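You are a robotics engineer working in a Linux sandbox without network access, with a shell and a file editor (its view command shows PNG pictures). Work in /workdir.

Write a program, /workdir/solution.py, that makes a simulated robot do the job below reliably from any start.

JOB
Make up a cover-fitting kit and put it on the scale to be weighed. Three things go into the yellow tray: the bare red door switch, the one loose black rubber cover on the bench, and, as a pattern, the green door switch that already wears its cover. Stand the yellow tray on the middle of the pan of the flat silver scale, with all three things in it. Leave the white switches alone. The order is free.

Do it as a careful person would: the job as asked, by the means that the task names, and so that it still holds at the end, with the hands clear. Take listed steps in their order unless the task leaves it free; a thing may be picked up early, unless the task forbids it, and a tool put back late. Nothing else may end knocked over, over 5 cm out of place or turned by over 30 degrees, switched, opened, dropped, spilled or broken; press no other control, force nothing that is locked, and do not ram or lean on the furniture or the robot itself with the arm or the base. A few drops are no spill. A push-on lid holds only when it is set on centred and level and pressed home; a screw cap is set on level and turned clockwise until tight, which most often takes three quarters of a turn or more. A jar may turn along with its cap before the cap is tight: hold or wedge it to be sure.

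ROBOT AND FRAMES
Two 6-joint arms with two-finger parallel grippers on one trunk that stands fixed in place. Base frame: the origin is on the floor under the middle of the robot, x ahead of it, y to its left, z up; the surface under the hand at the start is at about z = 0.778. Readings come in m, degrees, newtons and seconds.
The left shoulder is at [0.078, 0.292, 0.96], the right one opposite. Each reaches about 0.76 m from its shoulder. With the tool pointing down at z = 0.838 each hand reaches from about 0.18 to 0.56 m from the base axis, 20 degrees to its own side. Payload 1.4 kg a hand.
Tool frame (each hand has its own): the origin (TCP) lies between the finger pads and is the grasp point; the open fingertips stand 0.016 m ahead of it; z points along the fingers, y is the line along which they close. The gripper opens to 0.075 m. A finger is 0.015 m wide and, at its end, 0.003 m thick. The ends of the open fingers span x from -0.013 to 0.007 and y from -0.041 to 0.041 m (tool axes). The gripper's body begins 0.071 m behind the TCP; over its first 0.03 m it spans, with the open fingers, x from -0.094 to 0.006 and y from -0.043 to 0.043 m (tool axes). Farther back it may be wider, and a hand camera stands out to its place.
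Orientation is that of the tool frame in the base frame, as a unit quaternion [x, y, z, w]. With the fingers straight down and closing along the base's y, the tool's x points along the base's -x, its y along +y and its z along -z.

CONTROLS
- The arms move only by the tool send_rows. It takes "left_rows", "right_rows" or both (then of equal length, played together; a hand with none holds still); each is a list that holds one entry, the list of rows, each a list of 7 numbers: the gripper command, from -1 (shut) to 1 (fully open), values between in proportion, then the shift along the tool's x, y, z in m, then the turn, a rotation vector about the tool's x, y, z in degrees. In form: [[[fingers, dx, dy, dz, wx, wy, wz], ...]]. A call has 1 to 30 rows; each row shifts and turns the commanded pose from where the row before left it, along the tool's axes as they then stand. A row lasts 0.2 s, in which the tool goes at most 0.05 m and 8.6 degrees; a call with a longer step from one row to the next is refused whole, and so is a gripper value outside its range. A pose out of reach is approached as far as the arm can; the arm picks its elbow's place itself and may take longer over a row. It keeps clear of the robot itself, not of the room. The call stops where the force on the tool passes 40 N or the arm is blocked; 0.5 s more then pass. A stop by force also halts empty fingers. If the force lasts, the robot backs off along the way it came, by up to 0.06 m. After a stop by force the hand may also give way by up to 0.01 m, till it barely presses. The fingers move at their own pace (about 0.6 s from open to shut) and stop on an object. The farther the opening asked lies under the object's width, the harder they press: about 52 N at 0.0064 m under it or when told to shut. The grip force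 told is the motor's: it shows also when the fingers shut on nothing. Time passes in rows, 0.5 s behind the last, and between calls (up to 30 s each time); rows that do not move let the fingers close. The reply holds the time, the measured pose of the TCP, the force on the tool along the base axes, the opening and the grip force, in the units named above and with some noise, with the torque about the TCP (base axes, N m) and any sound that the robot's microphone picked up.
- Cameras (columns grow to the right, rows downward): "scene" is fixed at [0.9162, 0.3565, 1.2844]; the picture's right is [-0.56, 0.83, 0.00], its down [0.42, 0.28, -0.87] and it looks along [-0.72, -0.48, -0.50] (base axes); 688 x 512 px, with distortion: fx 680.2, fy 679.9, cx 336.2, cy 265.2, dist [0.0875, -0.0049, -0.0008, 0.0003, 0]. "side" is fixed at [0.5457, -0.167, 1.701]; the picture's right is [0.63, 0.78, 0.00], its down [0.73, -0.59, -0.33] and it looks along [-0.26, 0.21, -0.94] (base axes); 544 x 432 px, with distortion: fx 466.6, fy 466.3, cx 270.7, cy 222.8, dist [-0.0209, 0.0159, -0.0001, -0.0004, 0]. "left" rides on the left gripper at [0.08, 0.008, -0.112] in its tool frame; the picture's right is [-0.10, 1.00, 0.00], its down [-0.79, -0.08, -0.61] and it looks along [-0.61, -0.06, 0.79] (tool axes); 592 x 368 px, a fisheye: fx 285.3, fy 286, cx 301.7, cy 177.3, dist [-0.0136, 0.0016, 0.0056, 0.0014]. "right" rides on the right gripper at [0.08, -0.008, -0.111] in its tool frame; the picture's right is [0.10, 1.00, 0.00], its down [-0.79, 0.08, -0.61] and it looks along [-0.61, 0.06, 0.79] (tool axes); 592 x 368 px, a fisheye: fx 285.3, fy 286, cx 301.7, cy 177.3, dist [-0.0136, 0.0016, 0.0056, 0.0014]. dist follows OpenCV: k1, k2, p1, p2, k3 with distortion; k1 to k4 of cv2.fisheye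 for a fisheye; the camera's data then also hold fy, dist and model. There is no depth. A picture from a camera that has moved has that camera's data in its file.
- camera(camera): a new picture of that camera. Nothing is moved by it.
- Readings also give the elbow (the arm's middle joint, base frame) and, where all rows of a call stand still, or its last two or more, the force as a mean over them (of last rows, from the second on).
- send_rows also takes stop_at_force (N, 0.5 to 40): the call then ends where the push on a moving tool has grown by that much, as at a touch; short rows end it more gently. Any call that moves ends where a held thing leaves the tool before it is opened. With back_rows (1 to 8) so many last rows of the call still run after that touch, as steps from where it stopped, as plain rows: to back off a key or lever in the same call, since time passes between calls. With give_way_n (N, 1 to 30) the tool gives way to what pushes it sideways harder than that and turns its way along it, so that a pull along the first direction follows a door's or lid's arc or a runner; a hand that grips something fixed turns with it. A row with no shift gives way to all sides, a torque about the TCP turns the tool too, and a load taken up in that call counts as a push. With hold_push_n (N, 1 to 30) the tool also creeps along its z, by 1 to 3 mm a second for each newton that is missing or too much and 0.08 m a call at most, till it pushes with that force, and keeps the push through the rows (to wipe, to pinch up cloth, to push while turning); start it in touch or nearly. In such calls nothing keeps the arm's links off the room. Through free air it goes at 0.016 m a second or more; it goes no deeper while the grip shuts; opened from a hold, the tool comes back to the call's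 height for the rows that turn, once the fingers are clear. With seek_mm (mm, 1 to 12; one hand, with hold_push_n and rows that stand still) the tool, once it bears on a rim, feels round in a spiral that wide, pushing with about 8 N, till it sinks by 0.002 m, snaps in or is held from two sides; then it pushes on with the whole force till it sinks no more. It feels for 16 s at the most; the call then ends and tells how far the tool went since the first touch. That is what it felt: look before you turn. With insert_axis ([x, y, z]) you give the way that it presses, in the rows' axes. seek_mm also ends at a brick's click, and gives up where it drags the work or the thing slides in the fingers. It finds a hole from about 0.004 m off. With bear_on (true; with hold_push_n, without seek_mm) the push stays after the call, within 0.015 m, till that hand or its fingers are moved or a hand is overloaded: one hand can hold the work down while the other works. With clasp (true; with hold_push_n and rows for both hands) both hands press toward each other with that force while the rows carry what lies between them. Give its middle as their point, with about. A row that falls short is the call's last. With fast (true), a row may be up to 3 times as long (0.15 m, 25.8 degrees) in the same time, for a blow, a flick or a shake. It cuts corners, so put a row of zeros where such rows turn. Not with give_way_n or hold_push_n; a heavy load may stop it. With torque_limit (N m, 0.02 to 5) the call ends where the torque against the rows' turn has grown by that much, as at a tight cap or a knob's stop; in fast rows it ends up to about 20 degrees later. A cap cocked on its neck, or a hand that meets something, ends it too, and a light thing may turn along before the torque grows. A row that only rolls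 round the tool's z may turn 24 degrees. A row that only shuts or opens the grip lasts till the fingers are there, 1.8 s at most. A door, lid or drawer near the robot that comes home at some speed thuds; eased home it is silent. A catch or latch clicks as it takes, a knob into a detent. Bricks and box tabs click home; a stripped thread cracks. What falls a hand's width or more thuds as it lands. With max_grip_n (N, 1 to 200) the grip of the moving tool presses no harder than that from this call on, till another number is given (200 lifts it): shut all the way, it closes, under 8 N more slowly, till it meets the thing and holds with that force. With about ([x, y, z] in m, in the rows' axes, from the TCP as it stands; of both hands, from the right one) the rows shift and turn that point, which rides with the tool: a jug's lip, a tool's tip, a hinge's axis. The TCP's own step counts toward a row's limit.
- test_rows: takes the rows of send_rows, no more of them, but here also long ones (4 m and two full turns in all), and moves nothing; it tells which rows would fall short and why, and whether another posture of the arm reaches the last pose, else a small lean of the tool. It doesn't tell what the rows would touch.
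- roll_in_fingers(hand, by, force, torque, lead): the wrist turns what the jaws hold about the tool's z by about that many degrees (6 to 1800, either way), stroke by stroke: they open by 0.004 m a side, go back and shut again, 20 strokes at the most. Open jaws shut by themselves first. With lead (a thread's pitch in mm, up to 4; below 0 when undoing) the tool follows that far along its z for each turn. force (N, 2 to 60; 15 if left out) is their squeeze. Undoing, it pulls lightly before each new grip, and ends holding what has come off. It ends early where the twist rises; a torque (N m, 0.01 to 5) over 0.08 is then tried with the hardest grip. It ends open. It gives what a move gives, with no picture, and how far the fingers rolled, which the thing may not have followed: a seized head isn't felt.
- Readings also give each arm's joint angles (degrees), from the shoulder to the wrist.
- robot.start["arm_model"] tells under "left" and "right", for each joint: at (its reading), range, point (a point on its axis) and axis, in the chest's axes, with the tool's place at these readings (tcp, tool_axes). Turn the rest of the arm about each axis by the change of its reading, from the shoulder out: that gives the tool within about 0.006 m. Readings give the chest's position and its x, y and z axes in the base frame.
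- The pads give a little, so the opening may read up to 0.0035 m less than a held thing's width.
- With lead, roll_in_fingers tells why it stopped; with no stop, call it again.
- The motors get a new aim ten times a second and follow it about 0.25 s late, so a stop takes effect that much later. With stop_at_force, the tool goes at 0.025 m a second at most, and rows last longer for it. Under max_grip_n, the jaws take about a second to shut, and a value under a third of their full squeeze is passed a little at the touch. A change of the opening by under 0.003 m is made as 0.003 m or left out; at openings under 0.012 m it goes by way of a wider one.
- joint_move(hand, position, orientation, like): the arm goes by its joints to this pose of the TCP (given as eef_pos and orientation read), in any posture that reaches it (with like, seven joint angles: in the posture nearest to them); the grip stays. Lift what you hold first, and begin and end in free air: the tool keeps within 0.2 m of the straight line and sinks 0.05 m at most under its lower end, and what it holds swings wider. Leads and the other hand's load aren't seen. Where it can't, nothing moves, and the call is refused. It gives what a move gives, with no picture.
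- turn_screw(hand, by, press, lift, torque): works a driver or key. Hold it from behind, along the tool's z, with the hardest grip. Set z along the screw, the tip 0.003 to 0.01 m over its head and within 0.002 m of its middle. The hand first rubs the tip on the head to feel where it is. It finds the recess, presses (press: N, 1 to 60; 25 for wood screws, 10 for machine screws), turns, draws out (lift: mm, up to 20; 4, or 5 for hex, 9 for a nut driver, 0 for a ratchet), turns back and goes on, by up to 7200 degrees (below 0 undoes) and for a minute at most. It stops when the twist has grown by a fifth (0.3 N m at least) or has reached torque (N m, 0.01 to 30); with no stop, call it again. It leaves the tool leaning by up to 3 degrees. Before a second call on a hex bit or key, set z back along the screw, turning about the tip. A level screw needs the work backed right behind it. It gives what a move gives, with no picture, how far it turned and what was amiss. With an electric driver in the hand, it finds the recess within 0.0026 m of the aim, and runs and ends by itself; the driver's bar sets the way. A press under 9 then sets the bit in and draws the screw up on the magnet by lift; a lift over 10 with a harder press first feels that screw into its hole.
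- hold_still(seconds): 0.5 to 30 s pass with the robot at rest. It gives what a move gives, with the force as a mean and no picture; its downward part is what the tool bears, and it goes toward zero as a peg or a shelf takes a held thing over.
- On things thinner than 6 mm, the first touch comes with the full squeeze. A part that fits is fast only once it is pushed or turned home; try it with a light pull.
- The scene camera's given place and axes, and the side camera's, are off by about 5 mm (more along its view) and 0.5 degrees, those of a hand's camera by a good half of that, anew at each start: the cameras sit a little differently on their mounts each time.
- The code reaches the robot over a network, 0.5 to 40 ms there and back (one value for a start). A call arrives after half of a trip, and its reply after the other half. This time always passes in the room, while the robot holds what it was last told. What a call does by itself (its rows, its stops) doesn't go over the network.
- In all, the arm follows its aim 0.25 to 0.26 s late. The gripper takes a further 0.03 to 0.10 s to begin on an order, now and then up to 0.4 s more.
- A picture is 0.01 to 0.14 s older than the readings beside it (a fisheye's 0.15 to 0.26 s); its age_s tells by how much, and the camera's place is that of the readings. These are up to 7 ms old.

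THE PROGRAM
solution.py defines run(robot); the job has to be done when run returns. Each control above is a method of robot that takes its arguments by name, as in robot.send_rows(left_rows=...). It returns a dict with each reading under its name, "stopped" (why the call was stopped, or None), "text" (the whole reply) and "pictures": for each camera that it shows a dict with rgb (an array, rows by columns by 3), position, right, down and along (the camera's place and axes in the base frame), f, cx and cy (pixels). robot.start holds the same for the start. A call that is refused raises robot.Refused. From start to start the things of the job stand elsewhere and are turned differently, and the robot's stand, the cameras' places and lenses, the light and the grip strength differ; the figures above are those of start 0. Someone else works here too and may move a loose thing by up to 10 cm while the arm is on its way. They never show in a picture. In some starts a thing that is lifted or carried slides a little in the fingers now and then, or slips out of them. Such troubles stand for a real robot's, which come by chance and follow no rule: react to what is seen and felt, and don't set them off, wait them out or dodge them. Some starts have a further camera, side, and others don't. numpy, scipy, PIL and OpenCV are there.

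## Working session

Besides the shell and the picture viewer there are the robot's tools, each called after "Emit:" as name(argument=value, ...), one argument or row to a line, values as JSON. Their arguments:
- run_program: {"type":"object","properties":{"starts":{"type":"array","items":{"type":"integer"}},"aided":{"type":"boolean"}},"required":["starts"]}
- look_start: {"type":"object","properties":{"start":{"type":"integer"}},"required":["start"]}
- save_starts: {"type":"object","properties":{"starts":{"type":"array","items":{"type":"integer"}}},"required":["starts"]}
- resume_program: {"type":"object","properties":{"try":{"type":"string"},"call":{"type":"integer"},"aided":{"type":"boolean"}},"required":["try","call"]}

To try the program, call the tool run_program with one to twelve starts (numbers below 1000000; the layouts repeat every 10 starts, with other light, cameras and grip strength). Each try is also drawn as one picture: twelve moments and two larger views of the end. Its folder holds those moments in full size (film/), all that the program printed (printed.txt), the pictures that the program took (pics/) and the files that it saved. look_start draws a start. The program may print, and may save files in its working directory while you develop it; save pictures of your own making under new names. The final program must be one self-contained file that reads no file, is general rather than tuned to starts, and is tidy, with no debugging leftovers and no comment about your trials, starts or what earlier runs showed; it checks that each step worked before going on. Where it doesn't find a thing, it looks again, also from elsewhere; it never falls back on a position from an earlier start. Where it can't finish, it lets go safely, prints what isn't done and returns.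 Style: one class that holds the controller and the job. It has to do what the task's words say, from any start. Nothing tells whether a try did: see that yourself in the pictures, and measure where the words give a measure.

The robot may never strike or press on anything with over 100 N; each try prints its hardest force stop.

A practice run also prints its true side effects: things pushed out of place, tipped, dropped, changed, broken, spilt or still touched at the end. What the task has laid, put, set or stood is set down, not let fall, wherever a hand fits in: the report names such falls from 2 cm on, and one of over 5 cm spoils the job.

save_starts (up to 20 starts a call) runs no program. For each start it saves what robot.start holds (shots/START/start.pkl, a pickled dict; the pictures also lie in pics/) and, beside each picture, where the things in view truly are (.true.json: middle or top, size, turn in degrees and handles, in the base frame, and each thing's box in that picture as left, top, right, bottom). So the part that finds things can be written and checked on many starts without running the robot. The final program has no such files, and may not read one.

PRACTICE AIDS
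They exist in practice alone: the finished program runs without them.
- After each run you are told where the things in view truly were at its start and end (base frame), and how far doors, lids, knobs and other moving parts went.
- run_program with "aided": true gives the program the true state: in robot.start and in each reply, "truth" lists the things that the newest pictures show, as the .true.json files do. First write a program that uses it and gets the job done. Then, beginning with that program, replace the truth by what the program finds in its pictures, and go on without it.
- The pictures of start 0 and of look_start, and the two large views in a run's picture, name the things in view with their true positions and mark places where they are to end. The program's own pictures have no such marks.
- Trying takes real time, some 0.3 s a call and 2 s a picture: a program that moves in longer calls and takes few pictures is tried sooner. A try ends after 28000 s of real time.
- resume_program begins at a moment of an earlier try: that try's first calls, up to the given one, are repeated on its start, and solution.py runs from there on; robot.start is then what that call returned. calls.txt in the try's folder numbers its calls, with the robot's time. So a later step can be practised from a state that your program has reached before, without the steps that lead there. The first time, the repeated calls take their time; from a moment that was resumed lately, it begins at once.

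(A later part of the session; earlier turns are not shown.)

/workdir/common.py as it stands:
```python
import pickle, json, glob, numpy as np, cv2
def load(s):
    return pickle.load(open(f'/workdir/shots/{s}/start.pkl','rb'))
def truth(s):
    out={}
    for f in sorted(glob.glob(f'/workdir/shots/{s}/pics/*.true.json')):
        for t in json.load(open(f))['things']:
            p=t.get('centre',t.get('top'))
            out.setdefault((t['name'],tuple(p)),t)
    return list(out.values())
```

View /workdir/v/scene0.png

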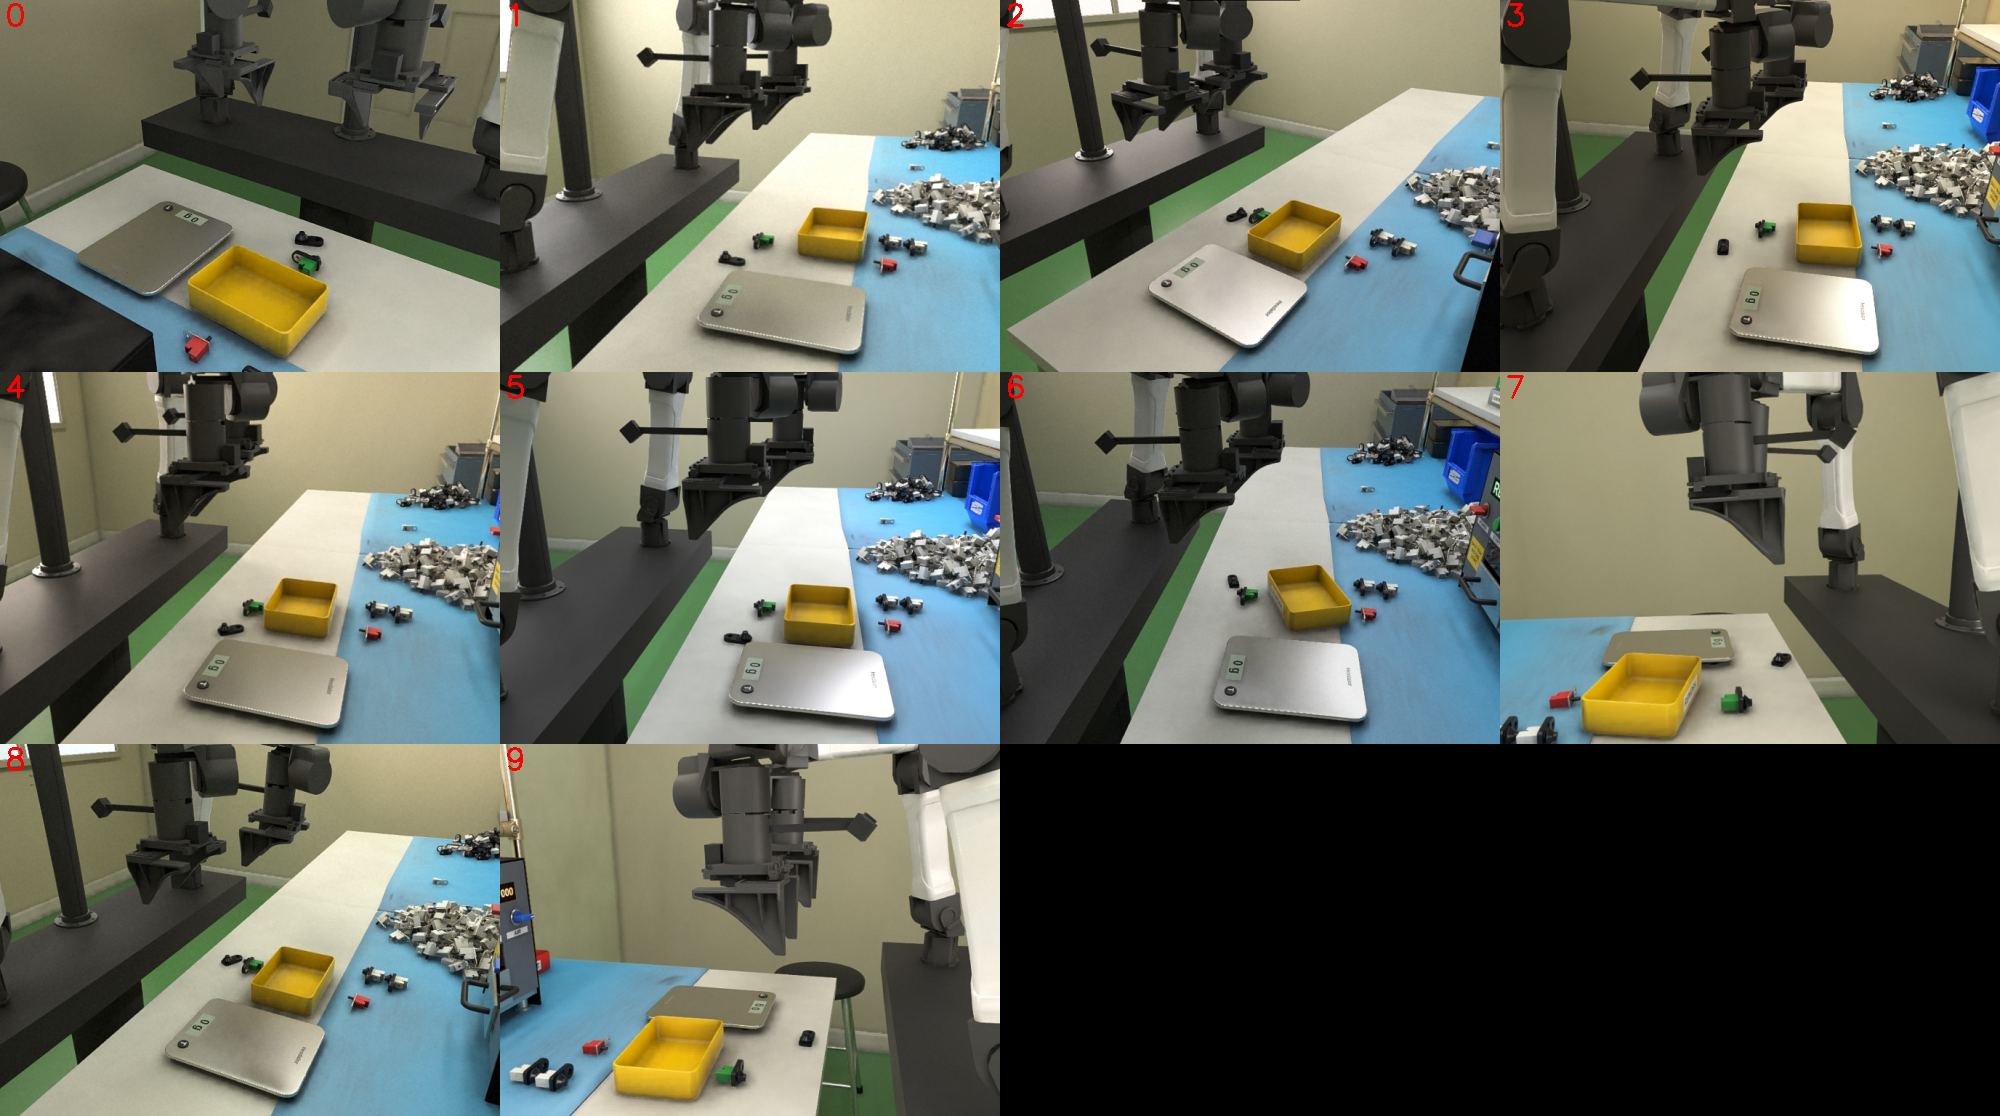

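View /workdir/v/side0.png

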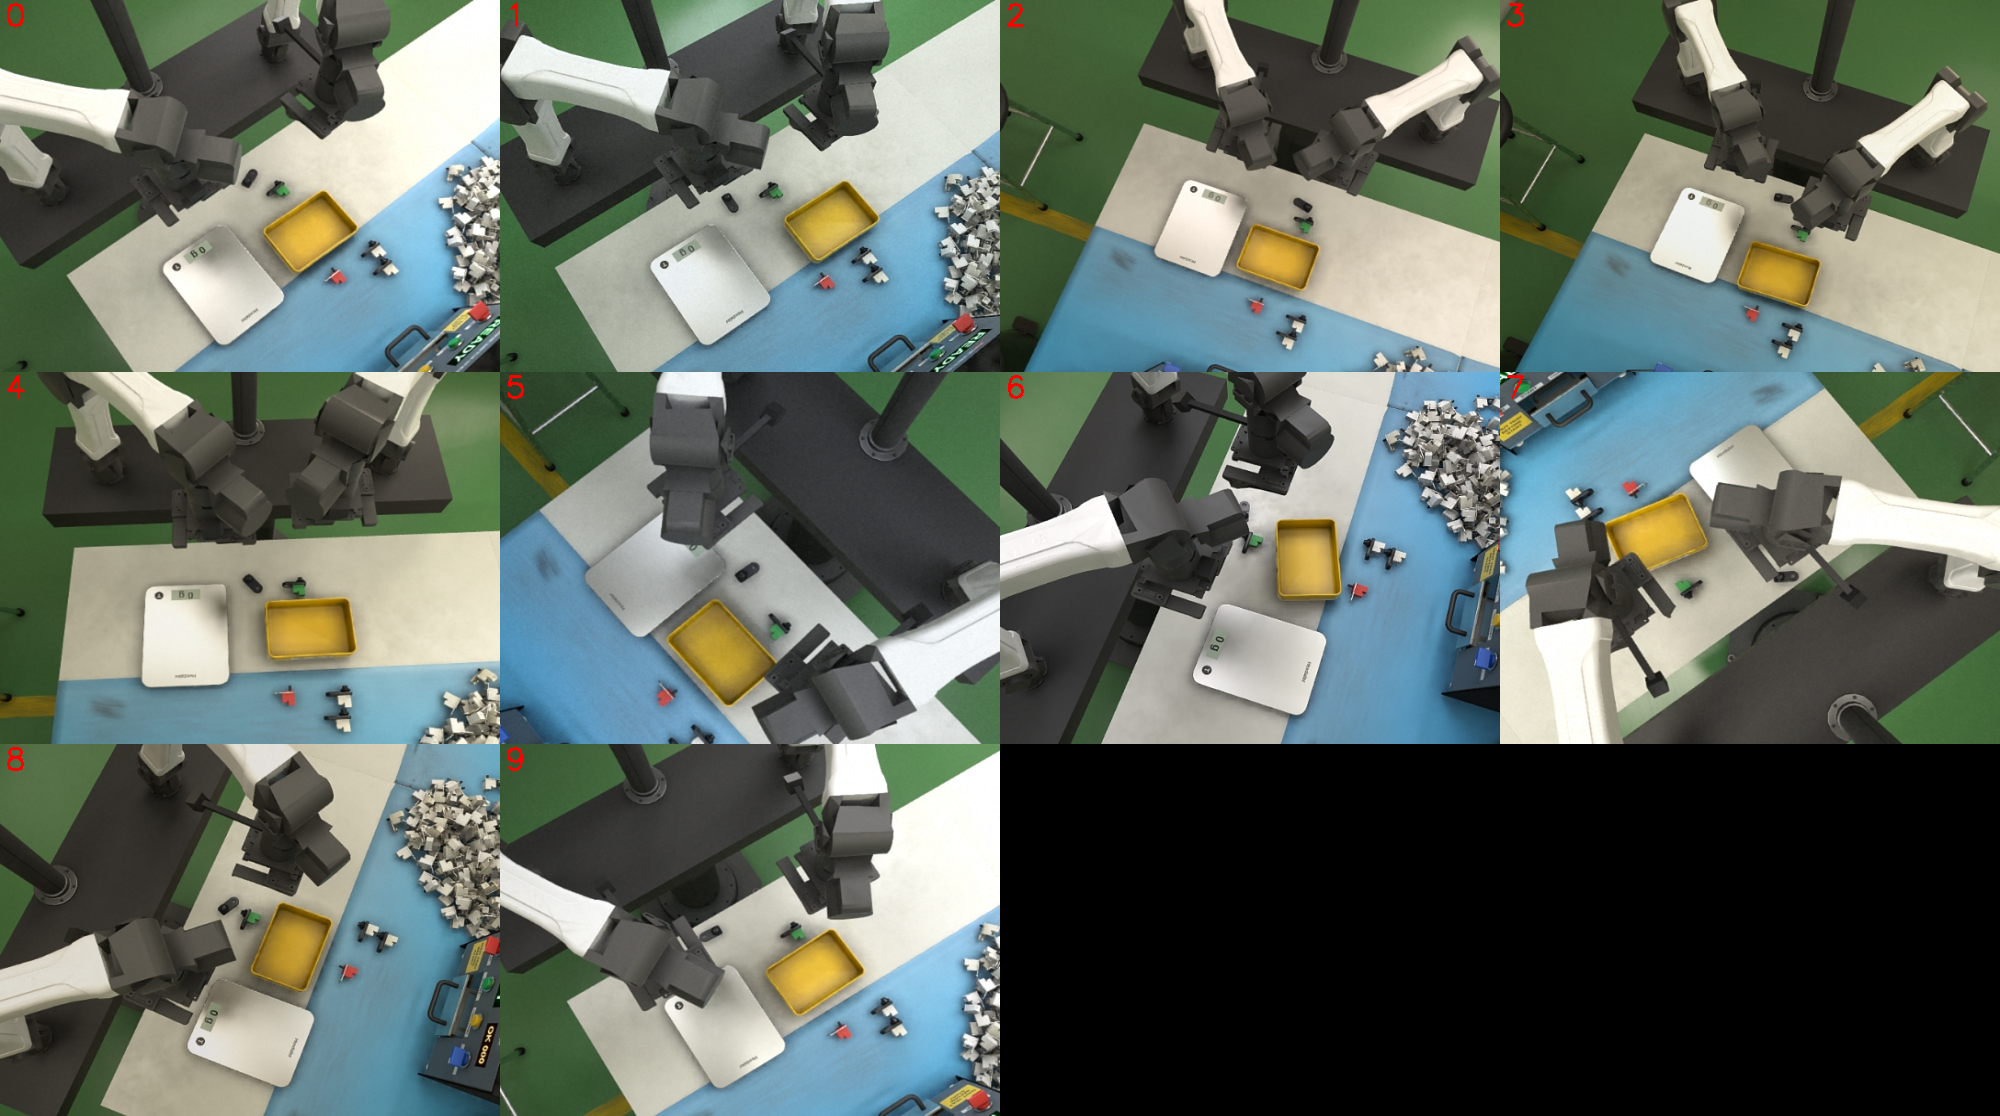

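View /workdir/v/left0.png

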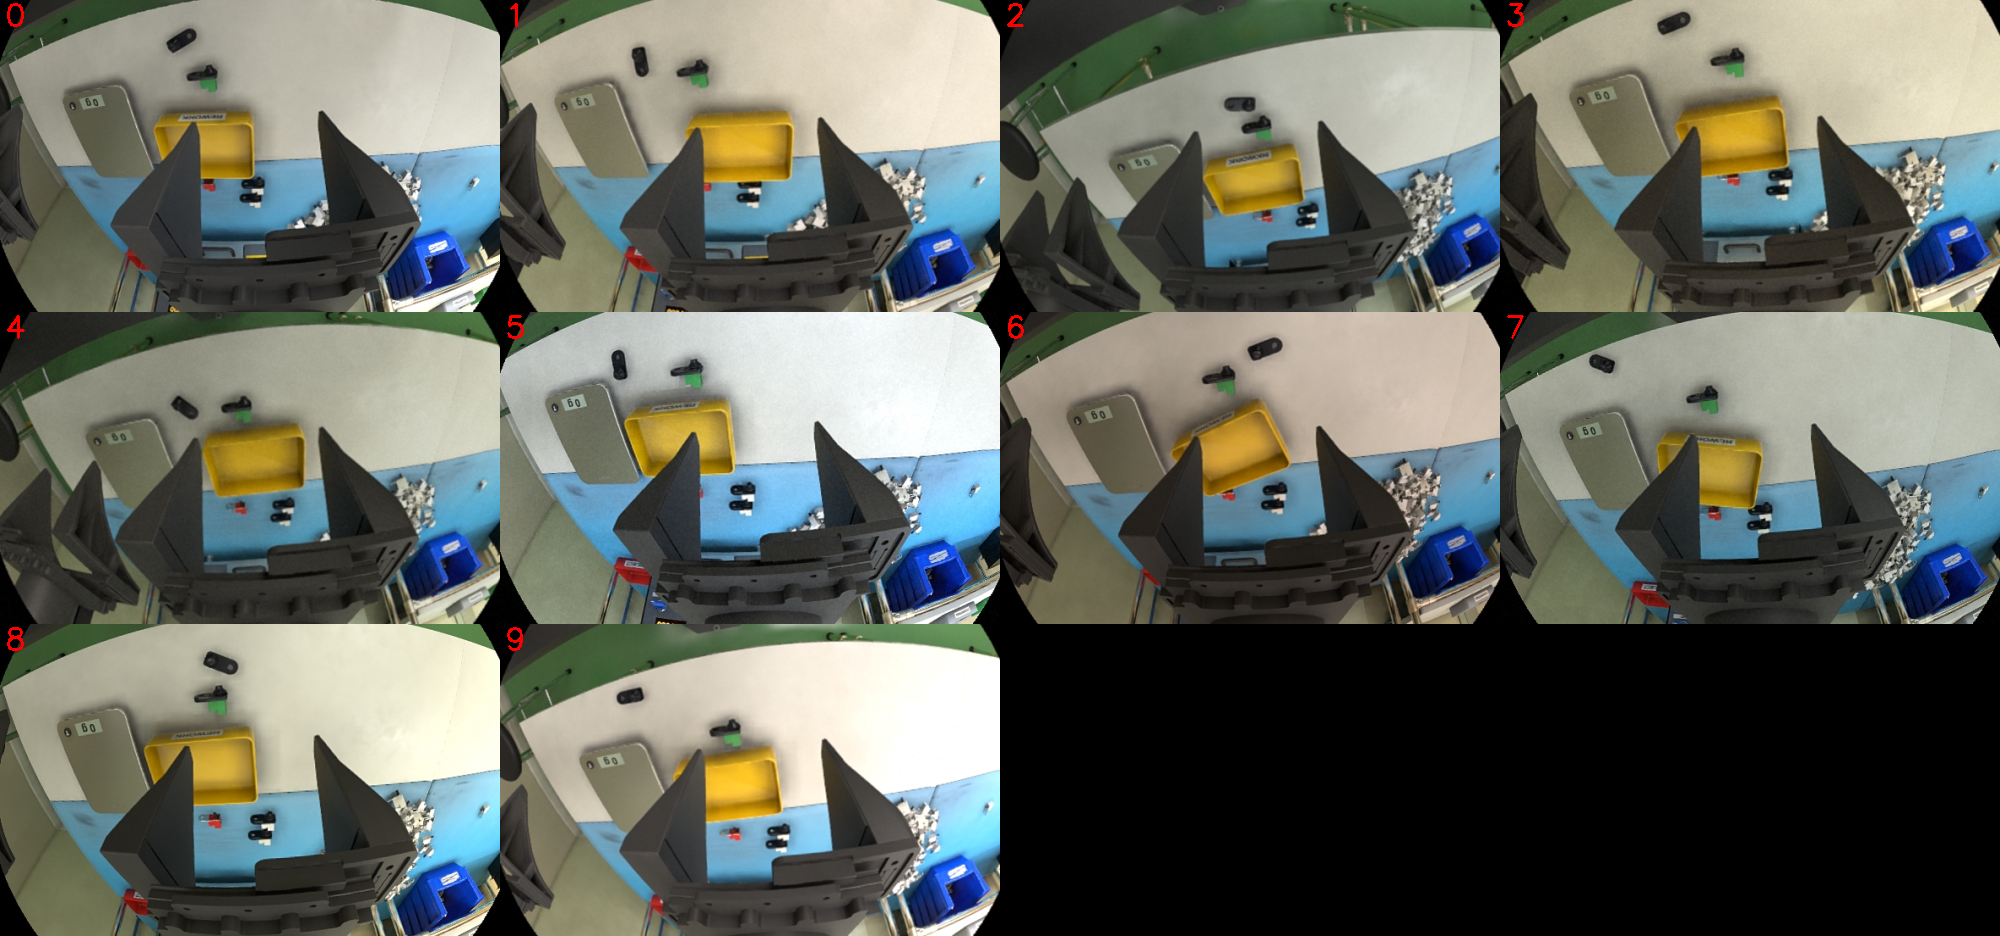

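```bash
cd /workdir; cat > kin.py <<'E'
import numpy as np
from scipy.spatial.transform import Rotation as Rot
class Arm:
    def __init__(s, m, chest):
        s.idx=[0,1,3,4,5,6]
        s.at=np.radians(np.array(m['at'])[s.idx]); s.rng=np.radians(np.array(m['range'])[s.idx])
        s.pt=np.array(m['point'])[s.idx]+chest; ax=np.array(m['axis'])[s.idx]; s.ax=ax/np.linalg.norm(ax,axis=1)[:,None]
        s.tcp=np.array(m['tcp'])+chest
        s.R=Rot.from_matrix(np.array(m['tool_axes']).T).as_matrix()
    def fk(s,q,jac=False):
        R=np.eye(3);t=np.zeros(3);A=[];P=[]
        for i in range(6):
            A.append(R@s.ax[i]);P.append(R@s.pt[i]+t)
            Ri=Rot.from_rotvec(s.ax[i]*(q[i]-s.at[i])).as_matrix()
            t=t+R@(s.pt[i]-Ri@s.pt[i]);R=R@Ri
        p=R@s.tcp+t;Rt=R@s.R
        if not jac: return p,Rt
        A=np.array(A);P=np.array(P)
        return p,Rt,np.vstack([np.cross(A,p-P).T,A.T]),P
    def ik(s,p,R,q=None,margin=0.03):
        q=s.at.copy() if q is None else q.copy()
        for _ in range(100):
            pp,RR,J,_=s.fk(q,True)
            e=np.r_[p-pp,0.2*Rot.from_matrix(R@RR.T).as_rotvec()]
            if np.linalg.norm(e)<1e-4: break
            J[3:]*=0.2
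            dq=J.T@np.linalg.solve(J@J.T+1e-4*np.eye(6),e)
            q=np.clip(q+dq*min(1,0.3/np.abs(dq).max()),s.rng[:,0]+margin,s.rng[:,1]-margin)
        return q,np.linalg.norm(e)
def orient(yaw,tilt=0,side=0):
    R0=np.diag([-1.,1,-1])
    return Rot.from_euler('ZYX',[yaw,-tilt,side],degrees=True).as_matrix()@R0
E
python3 -c "
from common import *;from kin import *
d=load(0);np.set_printoptions(precision=1,suppress=True)
A={h:Arm(d['arm_model'][h],np.array(d['chest position'])) for h in ('left','right')}
print(orient(0,30))
for h in A:
  for p in [(0.572,0.046,0.79),(0.622,0.046,0.79),(0.622,0.046,0.87),(0.672,-0.004,0.79),(0.498,-0.14,0.81),(0.498,-0.14,0.88),(0.448,-0.19,0.81),(0.391,0.086,0.79),(0.295,0.159,0.79),(0.236,-0.075,0.79),(0.49,0.06,0.81)]:
    for t in range(0,60,5):
        q,e=A[h].ik(np.array(p),orient(0,t))
        if e<2e-4 and q[2]<np.radians(165): print(h,p,t,np.degrees(q));break
    else: print(h,p,'no')
"

```

```text
[[-0.9  0.   0.5]
 [ 0.   1.   0. ]
 [-0.5  0.  -0.9]]
left (0.572, 0.046, 0.79) 25 [ 27.8  68.5  41.9  47.2 101.4  25.5]
left (0.622, 0.046, 0.79) 35 [ 26.8  73.1  35.8  39.1 105.   22.5]
left (0.622, 0.046, 0.87) 40 [ 27.4  62.6  40.4  40.3 107.2  21.7]
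left (0.672, -0.004, 0.79) 55 [ 31.2  79.6  33.3  16.5 115.1  19.2]
left (0.498, -0.14, 0.81) 45 [ 51.4  72.8  34.8  40.4 123.5  41.5]
left (0.498, -0.14, 0.88) 50 [ 52.4  65.2  36.4  42.3 127.3  39.8]
left (0.448, -0.19, 0.81) 50 [ 59.5  77.8  26.3  44.6 131.3  47.4]
left (0.391, 0.086, 0.79) 0 [29.7 45.3 85.8 49.  90.  29.7]
left (0.295, 0.159, 0.79) 0 [ 26.8  24.  122.5  33.6  90.   26.8]
left (0.236, -0.075, 0.79) 0 [59.6 45.8 84.7 49.5 90.  59.6]
left (0.49, 0.06, 0.81) 5 [27.6 65.7 41.5 68.3 92.3 27.5]
right (0.572, 0.046, 0.79) 40 [ 38.3  70.7  42.2  33.7 113.5  31.1]
right (0.622, 0.046, 0.79) 50 [ 36.8  76.9  34.9  24.5 117.3  25.7]
right (0.622, 0.046, 0.87) 55 [ 37.5  66.1  41.6  23.8 119.9  23.7]
right (0.672, -0.004, 0.79) 55 [ 30.6  77.2  38.1  13.8 114.6  18.7]
right (0.498, -0.14, 0.81) 0 [18.4 63.9 45.8 70.3 90.  18.4]
right (0.498, -0.14, 0.88) 5 [18.9 54.9 46.3 74.1 91.6 18.8]
right (0.448, -0.19, 0.81) 0 [14.3 46.3 78.8 54.8 90.  14.3]
right (0.391, 0.086, 0.79) 5 [47.  72.3 33.  71.3 93.7 46.9]
right (0.295, 0.159, 0.79) 5 [60.1 74.4 28.8 74.3 94.3 60. ]
right (0.236, -0.075, 0.79) 0 [ 45.7  24.3 121.9  33.8  90.   45.7]
right (0.49, 0.06, 0.81) 25 [ 42.   66.4  41.1  53.4 106.4  39.2]
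```

```bash
cd /workdir; cat > base.py <<'E'
import numpy as np, pickle, cv2
from scipy.spatial.transform import Rotation as Rot
np.set_printoptions(precision=4,suppress=True,linewidth=200)
def orient(yaw,tilt=0,side=0):
    return Rot.from_euler('ZYX',[yaw,-tilt,side],degrees=True).as_matrix()@np.diag([-1.,1,-1])
class C:
    def __init__(s,robot):
        s.r=robot; s.last=robot.start; s.log=[]
        s.cmd={h:s.pose(h) for h in('left','right')}; s.grip={'left':1,'right':1}
    def pose(s,h):
        return np.array(s.last[h+'_eef_pos']),Rot.from_quat(s.last[h+'_orientation']).as_matrix()
    def rows(s,h,p,R,step=0.03,hold=1):
        p0,R0=s.cmd[h]
        w=Rot.from_matrix(R0.T@R).as_rotvec()
        n=int(max(1,np.ceil(np.linalg.norm(p-p0)/step),np.ceil(np.degrees(np.linalg.norm(w))/7)))
        rows=[]
        for i in range(n):
            Ri=R0@Rot.from_rotvec(w*i/n).as_matrix()
            rows.append([s.grip[h],*(Ri.T@(p-p0)/n),*np.degrees(w/n)])
        rows+=[[s.grip[h],0,0,0,0,0,0]]*hold
        return [[float(x) for x in r] for r in rows]
    def move(s,h,p,R,step=0.03,hold=1,**kw):
        p=np.array(p,float)
        rows=s.rows(h,p,R,step,hold)
        for i in range(0,len(rows),30):
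            s.last=s.r.send_rows(**{h+'_rows':[rows[i:i+30]]},**kw)
        s.cmd[h]=(p,R)
        pm,Rm=s.pose(h)
        print(h,'t',s.last['time_s'],'cmd',p,'err mm',np.round((pm-p)*1e3,1),'deg',np.round(Rot.from_matrix(Rm@R.T).as_rotvec(degrees=True),1),'F',s.last[h+'_ft_force'],'open',s.last[h+'_opening'],s.last[h+'_grip_force'],s.last['stopped'],list(s.last.get('pictures',{})))
    def snap(s,cam):
        r=s.r.camera(camera=cam)
        s.log.append(dict(cam=cam,reply=r,last={k:v for k,v in s.last.items() if k!='pictures'}))
        return r
    def save(s):
        pickle.dump(dict(start=s.r.start,log=s.log),open('log.pkl','wb'))
E
cat base.py > solution.py; cat >> solution.py <<'E'
def run(robot):
    c=C(robot)
    for i in range(3): c.move('left',*c.cmd['left'])
    print(c.last['text'])
    r=c.snap('left'); print(r['text']); print(list(r))
    c.move('right',(0.3,-0.3,1.02),orient(0,0))
    for p,R in [((0.33,0.1,1.0),orient(0,0)),((0.40,0.05,0.98),orient(0,0)),((0.40,0.05,0.98),orient(0,-15)),((0.35,0.08,0.92),orient(0,0)),((0.34,0.086,0.87),orient(0,0)),
                ((0.268,0.062,0.87),orient(22,0)),((0.268,0.062,0.83),orient(22,0)),((0.268,0.062,0.90),orient(-68,0)),((0.42,0.08,0.92),orient(-20,10)),((0.54,0.046,0.90),orient(0,30)),((0.56,0.046,0.87),orient(0,30)),((0.45,-0.05,0.93),orient(-40,35)),((0.3,0.25,1.0),orient(0,0))]:
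        c.move('left',p,R,hold=2); c.snap('left')
        print(c.last['left_joint angles'])
    for p,R in [((0.33,-0.1,1.0),orient(0,0)),((0.40,-0.1,0.98),orient(0,0)),((0.44,-0.14,0.90),orient(0,0)),((0.44,-0.01,0.90),orient(0,5)),((0.45,-0.01,0.86),orient(0,5)),((0.34,0.086,0.88),orient(0,10)),((0.3,-0.25,1.0),orient(0,0))]:
        c.move('right',p,R,hold=2); c.snap('right')
        print(c.last['right_joint angles'])
    c.snap('scene');c.snap('side')
    c.save()
E
```

```text
(no output)
```

Emit:
run_program(
  starts=[0],
  aided=true,
)

```text
start 0: the program ran to its end; ended at 44 s after 47 calls; force stops 0; side effects: none; picture: runs/002_start0/film.png
truly, at the start (base frame, m): red master switch middle [0.572, 0.046, 0.788], turned -90.0 degrees; yellow rework tray middle [0.457, 0.075, 0.802], turned -92.0 degrees; new rubber cover middle [0.268, 0.062, 0.786], turned 112.0 degrees; green master switch middle [0.341, 0.086, 0.789], turned -90.0 degrees; parts scale pan top [0.448, -0.14, 0.796], turned -90.0 degrees; parts scale tare button middle [0.344, -0.195, 0.797], slid to -0.0 (shut 0.0, open 0.002); cover's boot middle [0.273, 0.049, 0.796], slid to 0.0 (shut 0.0, open 0.004); rubber cover middle [0.324, 0.086, 0.789], turned -90.0 degrees; parts scale middle [0.43, -0.14, 0.787], turned -90.0 degrees; cover's boot middle [0.554, 0.165, 0.791], slid to 0.0 (shut 0.0, open 0.004); rubber cover middle [0.564, 0.151, 0.791], turned -90.0 degrees; covered door switch middle [0.581, 0.151, 0.791], turned -90.0 degrees; switch plunger middle [0.552, 0.06, 0.789], slid to 0.0 (shut 0.0, open 0.001); rubber cover middle [0.609, 0.143, 0.791], turned -90.0 degrees; covered door switch middle [0.626, 0.143, 0.791], turned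 -90.0 degrees; bare door switch middle [0.554, 0.432, 0.798], turned -52.0 degrees
truly, at the end (base frame, m): red master switch middle [0.572, 0.046, 0.788], turned -90.0 degrees; yellow rework tray middle [0.457, 0.075, 0.802], turned -92.0 degrees; new rubber cover middle [0.268, 0.062, 0.786], turned 112.0 degrees; green master switch middle [0.341, 0.086, 0.789], turned -90.0 degrees; parts scale pan top [0.448, -0.14, 0.796], turned -90.0 degrees; parts scale tare button middle [0.344, -0.195, 0.797], slid to -0.0 (shut 0.0, open 0.002); cover's boot middle [0.314, 0.1, 0.789], slid to 0.0 (shut 0.0, open 0.004); parts scale middle [0.43, -0.14, 0.787], turned -90.0 degrees; rubber cover middle [0.324, 0.086, 0.789], turned -90.0 degrees; cover's boot middle [0.273, 0.049, 0.796], slid to 0.0 (shut 0.0, open 0.004); cover's boot middle [0.554, 0.165, 0.791], slid to 0.0 (shut 0.0, open 0.004); rubber cover middle [0.564, 0.151, 0.791], turned -90.0 degrees; bare door switch middle [0.554, 0.432, 0.798], turned -52.0 degrees; covered door switch middle [0.581, 0.151, 0.791], turned -90.0 degrees; bare door switch middle [0.599, 0.358, 0.788], turned -33.0 degrees; bare door switch middle [0.598, 0.399, 0.805], turned -63.0 degrees
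truly, parts that move: parts scale tare button slides from 0 (shut) to 2 (open) mm: -0 at the start, -0 to -0 on the way, -0 at the end; cover's boot slides from 0 (shut) to 4 (open) mm: 0 at the start, 0 to 0 on the way, 0 at the end; switch plunger slides from 0 (shut) to 1 (open) mm: 0 at the start, 0 to 0 on the way, 0 at the end; start button slides from 0 (shut) to 4 (open) mm: -0 at the start, -0 to -0 on the way, -0 at the end; count reset button slides from 0 (shut) to 4 (open) mm: -0 at the start, -0 to -0 on the way, -0 at the end; tester's power switch turns from 0 (shut) to 90 (open) degrees: 90 at the start, 90 to 90 on the way, 90 at the end; tester's air valve turns from 0 (shut) to 90 (open) degrees: 90 at the start, 90 to 90 on the way, 90 at the end; switch plunger slides from 0 (shut) to 8 (open) mm: 0.1 at the start, 0.1 to 0.1 on the way, 0.1 at the end
] deg [ -0.1 -14.1  -0. ] F [2.7, -0.5, -2.1] open 0.0751 0.2 None []
[43.7, 8.3, 0.0, 126.8, 34.6, 99.7, 64.8]
left t 14.6 cmd [0.268 0.062 0.83 ] err mm [ 10.1  20.2 -17.7] deg [ -0.7 -15.    0.3] F [-0.6, -0.1, 1.8] open 0.0751 0.0 None []
[42.9, 13.9, 0.0, 129.4, 25.2, 99.7, 64.2]
left t 18.2 cmd [0.268 0.062 0.9  ] err mm [ -8.8  24.2 -29.6] deg [  0.1 -14.    0.7] F [0.3, -1.4, -1.7] open 0.0751 0.0 None []
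[55.5, 11.5, 0.0, 118.1, 42.6, 101.6, -12.6]
left t 20.6 cmd [0.42 0.08 0.92] err mm [-20.   24.   13.9] deg [ -0.3 -15.1  -0.1] F [-3.4, 1.6, -1.4] open 0.0751 0.1 None []
[32.9, 15.5, 0.0, 98.1, 43.6, 99.7, 10.3]
left t 22.5 cmd [0.54  0.046 0.9  ] err mm [-22.   24.3  44.3] deg [ -0.2 -14.   -0.4] F [-5.2, 2.7, -0.9] open 0.0751 0.0 None []
[31.4, 27.6, 0.0, 86.0, 26.6, 110.8, 23.4]
left t 23.9 cmd [0.56  0.046 0.87 ] err mm [-14.   25.   51.7] deg [ -0.2 -14.3   0.3] F [-5.0, 3.5, -0.8] open 0.0751 0.2 None []
[29.7, 33.9, 0.0, 81.6, 24.3, 110.3, 22.6]
left t 26.1 cmd [ 0.45 -0.05  0.93] err mm [-19.7  21.8  18.8] deg [ -0.1 -14.4   0.9] F [3.9, -3.0, 0.6] open 0.0751 0.1 None []
[45.5, 20.0, 0.0, 98.2, 15.9, 101.5, -1.4]
left t 29.5 cmd [0.3  0.25 1.  ] err mm [-30.9  21.4 -21.2] deg [ -0.2 -14.8   0.7] F [0.9, -1.8, -0.5] open 0.0751 0.1 None []
[7.5, -17.6, 0.0, 118.9, 64.1, 91.8, 7.9]
right t 31.8 cmd [ 0.33 -0.1   1.  ] err mm [-2.1 -1.2  0.5] deg [ 0.2 -0.3  0.1] F [-3.9, -2.6, -1.7] open 0.0751 0.1 None []
[32.6, 21.9, 0.0, 73.7, 84.0, 90.0, 32.4]
right t 33.4 cmd [ 0.4  -0.1   0.98] err mm [-1.1 -0.2 -0.1] deg [ 0.2 -0.6 -0.2] F [-6.1, -2.6, -2.1] open 0.0751 0.1 None []
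[27.6, 38.0, 0.0, 53.7, 87.7, 90.1, 27.8]
right t 35.2 cmd [ 0.44 -0.14  0.9 ] err mm [-0.2  1.6  6.3] deg [ 0.1 -0.9 -0.2] F [1.1, -0.1, 1.0] open 0.0751 0.0 None []
[20.9, 42.4, 0.0, 63.2, 73.6, 90.2, 21.1]
right t 37.1 cmd [ 0.44 -0.01  0.9 ] err mm [-1.3  1.7  5.8] deg [ 0.6 -0.3  0.4] F [-4.0, -3.0, 0.6] open 0.0751 0.1 None []
[35.5, 59.7, 0.0, 31.2, 84.4, 92.5, 35.1]
right t 38.5 cmd [ 0.45 -0.01  0.86] err mm [-0.9  3.4  7.5] deg [ 0.8 -0.5 -0.1] F [-2.9, -1.4, 0.1] open 0.0751 0.1 None []
[34.9, 61.1, 0.0, 37.3, 76.6, 92.5, 34.8]
right t 40.5 cmd [0.34  0.086 0.88 ] err mm [-1.3  0.6 -9. ] deg [-0.6  1.1 -0. ] F [-0.5, -0.2, -1.7] open 0.0751 0.2 None []
[52.7, 52.6, 0.0, 52.2, 70.1, 97.5, 52.3]
right t 43.9 cmd [ 0.3  -0.25  1.  ] err mm [ 2.1 -0.8 -4.2] deg [-0.6 -0.1 -0.1] F [0.9, -0.1, -1.2] open 0.0751 0.0 None []
[10.1, 3.9, 0.0, 96.9, 79.1, 90.6, 10.3]
```

```bash
cd /workdir; ls runs/002_start0 runs/002_start0/pics | head -30; head -c 5000 runs/002_start0/printed.txt; cat runs/002_start0/calls.txt | head -20 | cut -c1-250
```

```text
runs/002_start0:
calls.txt
film
film.png
log.pkl
pics
printed.txt
solution.py

runs/002_start0/pics:
000_left.json
000_left.png
000_right.json
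000_right.png
000_scene.json
000_scene.png
000_side.json
000_side.png
004_left.json
004_left.png
008_left.json
008_left.png
010_left.json
010_left.png
012_left.json
012_left.png
015_left.json
015_left.png
017_left.json
017_left.png
left t 0.9 cmd [0.2812 0.1772 1.0336] err mm [0.  0.1 0. ] deg [ 0.   0.1 -0. ] F [0.4, 1.1, -0.2] open 0.0751 0.1 None []
left t 1.9 cmd [0.2812 0.1772 1.0336] err mm [0.  0.1 0. ] deg [ 0.   0.1 -0. ] F [-0.3, -0.3, 0.5] open 0.0751 0.0 None []
left t 2.8 cmd [0.2812 0.1772 1.0336] err mm [0.  0.1 0. ] deg [ 0.   0.1 -0. ] F [0.5, -0.3, 0.1] open 0.0751 0.2 None []
time_s: 2.8
left_eef_pos: [0.2812, 0.1773, 1.0336]
left_orientation: [0.003, 1.0, -0.004, 0.0]
left_ft_force: [0.5, -0.3, 0.1]
left_mean force: [-0.05, -0.11, 0.06]
left_wrist_torque: [-0.03, 0.03, 0.01]
left_opening: 0.0751
left_grip_force: 0.2
left_joint angles: [24.6, 5.2, 0.0, 86.9, 87.6, 89.5, 24.3]
left_elbow: [0.1, 0.2819, 1.223]
right_eef_pos: [0.2546, -0.1, 1.0145]
right_orientation: [-0.001, 1.0, -0.002, 0.003]
right_ft_force: [-1.1, -0.1, -0.2]
right_mean force: [-0.15, -0.19, 0.19]
right_wrist_torque: [0.0, -0.01, -0.02]
right_opening: 0.0751
right_grip_force: 0.0
right_joint angles: [40.1, 9.0, 0.0, 87.0, 83.9, 90.3, 40.0]
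right_elbow: [0.107, -0.261, 1.2208]
left joints allow a turn about the tool's z of: [150.0, -90.0]
chest position: [-0.0001, -0.0001, 0.96]
chest axes: [[1.0, 0.0, 0.0], [0.0, 1.0, 0.0], [0.0, 0.0, 1.0]]
taken
['stopped', 'text', 'taken', 'truth', 'pictures']
right t 5.0 cmd [ 0.3  -0.3   1.02] err mm [-0.1 -0.2  0. ] deg [-0.6 -0.5 -0.3] F [-5.0, 0.5, -3.5] open 0.0751 0.0 None []
left t 6.7 cmd [0.33 0.1  1.  ] err mm [-2.2  1.4  1.3] deg [-0.3  0.1  0. ] F [-3.6, 1.9, -3.0] open 0.0751 0.1 None []
[32.3, 22.2, 0.0, 73.1, 84.6, 89.6, 32.4]
left t 7.7 cmd [0.4  0.05 0.98] err mm [-32.5  24.5   9.9] deg [-0.7 -0.5  0.1] F [-7.2, 4.9, -3.1] open 0.0751 0.0 None []
[32.5, 34.0, 0.0, 57.9, 87.3, 89.6, 32.6]
left t 8.5 cmd [0.4  0.05 0.98] err mm [-32.   24.5  10. ] deg [ -0.9 -15.5   0.3] F [0.8, 0.2, 1.4] open 0.0751 0.1 None []
[32.4, 34.0, 0.0, 57.9, 87.2, 89.4, 32.6]
left t 10.1 cmd [0.35 0.08 0.92] err mm [-15.6  22.9  -7.8] deg [ -0.2 -14.1   0.2] F [3.8, -2.5, 1.4] open 0.0751 0.1 None []
[35.3, 12.9, 0.0, 104.7, 50.6, 97.9, 34.7]
left t 11.4 cmd [0.34  0.086 0.87 ] err mm [-2.3 21.  -1.5] deg [ -0.8 -15.2   0.5] F [-0.4, -0.7, 1.3] open 0.0751 0.0 None []
[34.6, 15.0, 0.0, 112.6, 39.3, 97.9, 34.2]
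left t 13.2 cmd [0.268 0.062 0.87 ] err mm [  0.2  23.4 -24.1] deg [ -0.1 -14.1  -0. ] F [2.7, -0.5, -2.1] open 0.0751 0.2 None []
[43.7, 8.3, 0.0, 126.8, 34.6, 99.7, 64.8]
left t 14.6 cmd [0.268 0.062 0.83 ] err mm [ 10.1  20.2 -17.7] deg [ -0.7 -15.    0.3] F [-0.6, -0.1, 1.8] open 0.0751 0.0 None []
[42.9, 13.9, 0.0, 129.4, 25.2, 99.7, 64.2]
left t 18.2 cmd [0.268 0.062 0.9  ] err mm [ -8.8  24.2 -29.6] deg [  0.1 -14.    0.7] F [0.3, -1.4, -1.7] open 0.0751 0.0 None []
[55.5, 11.5, 0.0, 118.1, 42.6, 101.6, -12.6]
left t 20.6 cmd [0.42 0.08 0.92] err mm [-20.   24.   13.9] deg [ -0.3 -15.1  -0.1] F [-3.4, 1.6, -1.4] open 0.0751 0.1 None []
[32.9, 15.5, 0.0, 98.1, 43.6, 99.7, 10.3]
left t 22.5 cmd [0.54  0.046 0.9  ] err mm [-22.   24.3  44.3] deg [ -0.2 -14.   -0.4] F [-5.2, 2.7, -0.9] open 0.0751 0.0 None []
[31.4, 27.6, 0.0, 86.0, 26.6, 110.8, 23.4]
left t 23.9 cmd [0.56  0.046 0.87 ] err mm [-14.   25.   51.7] deg [ -0.2 -14.3   0.3] F [-5.0, 3.5, -0.8] open 0.0751 0.2 None []
[29.7, 33.9, 0.0, 81.6, 24.3, 110.3, 22.6]
left t 26.1 cmd [ 0.45 -0.05  0.93] err mm [-19.7  21.8  18.8] deg [ -0.1 -14.4   0.9] F [3.9, -3.0, 0.6] open 0.0751 0.1 None []
[45.5, 20.0, 0.0, 98.2, 15.9, 101.5, -1.4]
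left t 29.5 cmd [0.3  0.25 1.  ] err mm [-30.9  21.4 -21.2] deg [ -0.2 -14.8   0.7] F [0.9, -1.8, -0.5] open 0.0751 0.1 None []
[7.5, -17.6, 0.0, 118.9, 64.1, 91.8, 7.9]
right t 31.8 cmd [ 0.33 -0.1   1.  ] err mm [-2.1 -1.2  0.5] deg [ 0.2 -0.3  0.1] F [-3.9, -2.6, -1.7] open 0.0751 0.1 None []
[32.6, 21.9, 0.0, 73.7, 84.0, 90.0, 32.4]
right t 33.4 cmd [ 0.4  -0.1   0.98] err mm [-1.1 -0.2 -0.1] deg [ 0.2 -0.6 -0.2] F [-6.1, -2.6, -2.1] open 0.0751 0.1 None []
[27.6, 38.0, 0.0, 53.7, 87.7, 90.1, 27.8]
right t 35.2 cmd [ 0.44 -0.14  0.9 ] err mm [-0.2  1.6  6.3] deg [ 0.1 -0.9 -0.2] F [1.1, -0.1, 1.0] open 0.0751 0.0 None []
[20.9, 42.4, 0.0, 63.2, 73.6, 90.2, 21.1]
right t 37.1 cmd [ 0.44 -0.01  0.9 ] err mm [-1.3  1.7  5.8] deg [ 0.6 -0.3  0.4] F [-4.0, -3.0, 0.6] open 0.0751 0.1 None []
[35.5, 59.7, 0.0, 31.2, 84.4, 92.5, 35.1]
right t 38.5 cmd [ 0.45 -0.01  0.86] err mm [-0.9  3.4  7.5] deg [ 0.8 -0.5 -0.1] F [-2.9, -1.4, 0.1] open 0.0751 0.1 None []
[34.9, 61.1, 0.0, 37.3, 76.6, 92.5, 34.8]
right t 40.5 cmd [0.34  0.086 0.88 ] err mm [-1.3  0.6 -9. ] deg [-0.6  1.1 -0. ] F [-0.5, -0.2, -1.7] open 0.0751 0.2 None []
[52.7, 52.6, 0.0, 52.2, 70.1, 97.5, 52.3]
right t 43.9 cmd [ 0.3  -0.25  1.  ] err mm [ 2.1 -0.8 -4.2] deg [-0.6 -0.1 -0.1] F [0.9, -0.1, -1.2] open 0.0751 0.0 None []
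[10.1, 3.9, 0.0, 96.9, 79.1, 90.6, 10.3]
1 0.9 s send_rows
2 1.9 s send_rows
3 2.8 s send_rows
4 2.9 s camera
5 5.0 s send_rows
6 6.7 s send_rows
7 6.8 s camera
8 7.7 s send_rows
9 7.8 s camera
10 8.5 s send_rows
11 8.5 s camera
12 10.1 s send_rows
13 10.1 s camera
14 11.4 s send_rows
15 11.5 s camera
16 13.2 s send_rows
17 13.2 s camera
18 14.6 s send_rows
19 14.6 s camera
20 18.2 s send_rows
```

```bash
cd /workdir; cat >> common.py <<'E'
from scipy.spatial.transform import Rotation as Rot
from scipy.optimize import least_squares
np.set_printoptions(precision=3,suppress=True,linewidth=200)
def proj(p,X,R=None,t=None):
    R=np.array([p['right'],p['down'],p['along']]).T if R is None else R
    t=np.array(p['position']) if t is None else t
    c=(np.asarray(X,float)-t)@R
    k=p['dist']
    if p['model']=='fisheye':
        r=np.hypot(c[...,0],c[...,1]);th=np.arctan2(r,c[...,2]);t2=th*th
        s=th*(1+t2*(k[0]+t2*(k[1]+t2*(k[2]+t2*k[3]))))/np.maximum(r,1e-9)
        x,y=c[...,0]*s,c[...,1]*s
    else:
        a,b=c[...,0]/c[...,2],c[...,1]/c[...,2];r2=a*a+b*b
        g=1+r2*(k[0]+r2*(k[1]+r2*k[4]))
        x=a*g+2*k[2]*a*b+k[3]*(r2+2*a*a);y=b*g+k[2]*(r2+2*b*b)+2*k[3]*a*b
    return np.stack([p['f']*x+p['cx'],p['fy']*y+p['cy']],-1)
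def sheet(ims,cols,path,size=None):
    ims=[cv2.resize(i,size,interpolation=cv2.INTER_AREA) if size else i for i in ims]
    while len(ims)%cols: ims.append(np.zeros_like(ims[0]))
    cv2.imwrite(path,np.vstack([np.hstack(ims[i:i+cols]) for i in range(0,len(ims),cols)])[:,:,::-1])
E
python3 -c "
from common import *
L=pickle.load(open('runs/002_start0/log.pkl','rb'))['log']
print(L[5]['reply']['truth'])
ims=[list(l['reply']['pictures'].values())[0]['rgb'] for l in L]
sheet([ims[i] for i in (1,5,6,7,10,11,15,16,18)],3,'v/a.png')
"
```

```text
[{'name': 'red master switch', 'centre': [0.572, 0.046, 0.788], 'size': [0.045, 0.018, 0.028], 'yaw': -90.0, 'tilt': 85, 'foot_top_z': [0.778, 0.798]}, {'name': 'yellow rework tray', 'centre': [0.457, 0.075, 0.802], 'size': [0.17, 0.12, 0.045], 'yaw': -92.0, 'tilt': 1, 'foot_top_z': [0.778, 0.825]}, {'name': 'new rubber cover', 'centre': [0.268, 0.062, 0.786], 'size': [0.05, 0.022, 0.015], 'yaw': 112.0, 'tilt': 0, 'foot_top_z': [0.778, 0.793]}, {'name': 'green master switch', 'centre': [0.341, 0.086, 0.789], 'size': [0.045, 0.018, 0.028], 'yaw': -90.0, 'tilt': 90, 'foot_top_z': [0.78, 0.798]}, {'name': 'parts scale pan', 'top': [0.448, -0.14, 0.796], 'size': [0.146, 0.14], 'yaw': -90.0}, {'name': 'rubber cover', 'centre': [0.324, 0.086, 0.789], 'size': [0.05, 0.022, 0.015], 'yaw': -90.0, 'tilt': 90, 'foot_top_z': [0.778, 0.8]}, {'name': "cover's boot", 'centre': [0.314, 0.1, 0.789], 'handles': [[0.312, 0.1, 0.789]], 'moves': 'slides', 'axis': [1.0, 0.0, 0.0], 'now': 0.0, 'shut_open': [0.0, 0.004]}, {'name': "cover's boot", 'centre': [0.273, 0.049, 0.796], 'handles': [[0.273, 0.049, 0.798]], 'moves': 'slides', 'axis': [0.0, 0.0, -1.0], 'now': 0.0, 'shut_open': [0.0, 0.004]}, {'name': 'switch plunger', 'centre': [0.552, 0.06, 0.789],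 'handles': [[0.547, 0.06, 0.79]], 'moves': 'slides', 'axis': [1.0, 0.0, -0.08], 'now': 0.0, 'shut_open': [0.0, 0.001]}, {'name': "cover's boot", 'centre': [0.554, 0.165, 0.791], 'handles': [[0.552, 0.165, 0.791]], 'moves': 'slides', 'axis': [1.0, 0.0, 0.0], 'now': 0.0, 'shut_open': [0.0, 0.004]}, {'name': 'rubber cover', 'centre': [0.564, 0.151, 0.791], 'size': [0.05, 0.022, 0.015], 'yaw': -90.0, 'tilt': 90, 'foot_top_z': [0.78, 0.802]}, {'name': 'parts scale tare button', 'centre': [0.344, -0.195, 0.797], 'handles': [[0.344, -0.195, 0.799]], 'moves': 'slides', 'axis': [0.0, 0.0, -1.0], 'now': -0.0, 'shut_open': [0.0, 0.002]}, {'name': 'covered door switch', 'centre': [0.581, 0.151, 0.791], 'size': [0.045, 0.018, 0.028], 'yaw': -90.0, 'tilt': 90, 'foot_top_z': [0.782, 0.8]}, {'name': 'parts scale', 'centre': [0.43, -0.14, 0.787], 'size': [0.17, 0.22, 0.018], 'yaw': -90.0, 'tilt': 0, 'foot_top_z': [0.778, 0.796]}, {'name': 'rubber cover', 'centre': [0.609, 0.143, 0.791], 'size': [0.05, 0.022, 0.015], 'yaw': -90.0, 'tilt': 90, 'foot_top_z': [0.78, 0.802]}, {'name': 'covered door switch', 'centre': [0.626, 0.143, 0.791], 'size': [0.045, 0.018, 0.028], 'yaw': -90.0, 'tilt': 90, 'foot_top_z': [0.782, 0.8]}]
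```

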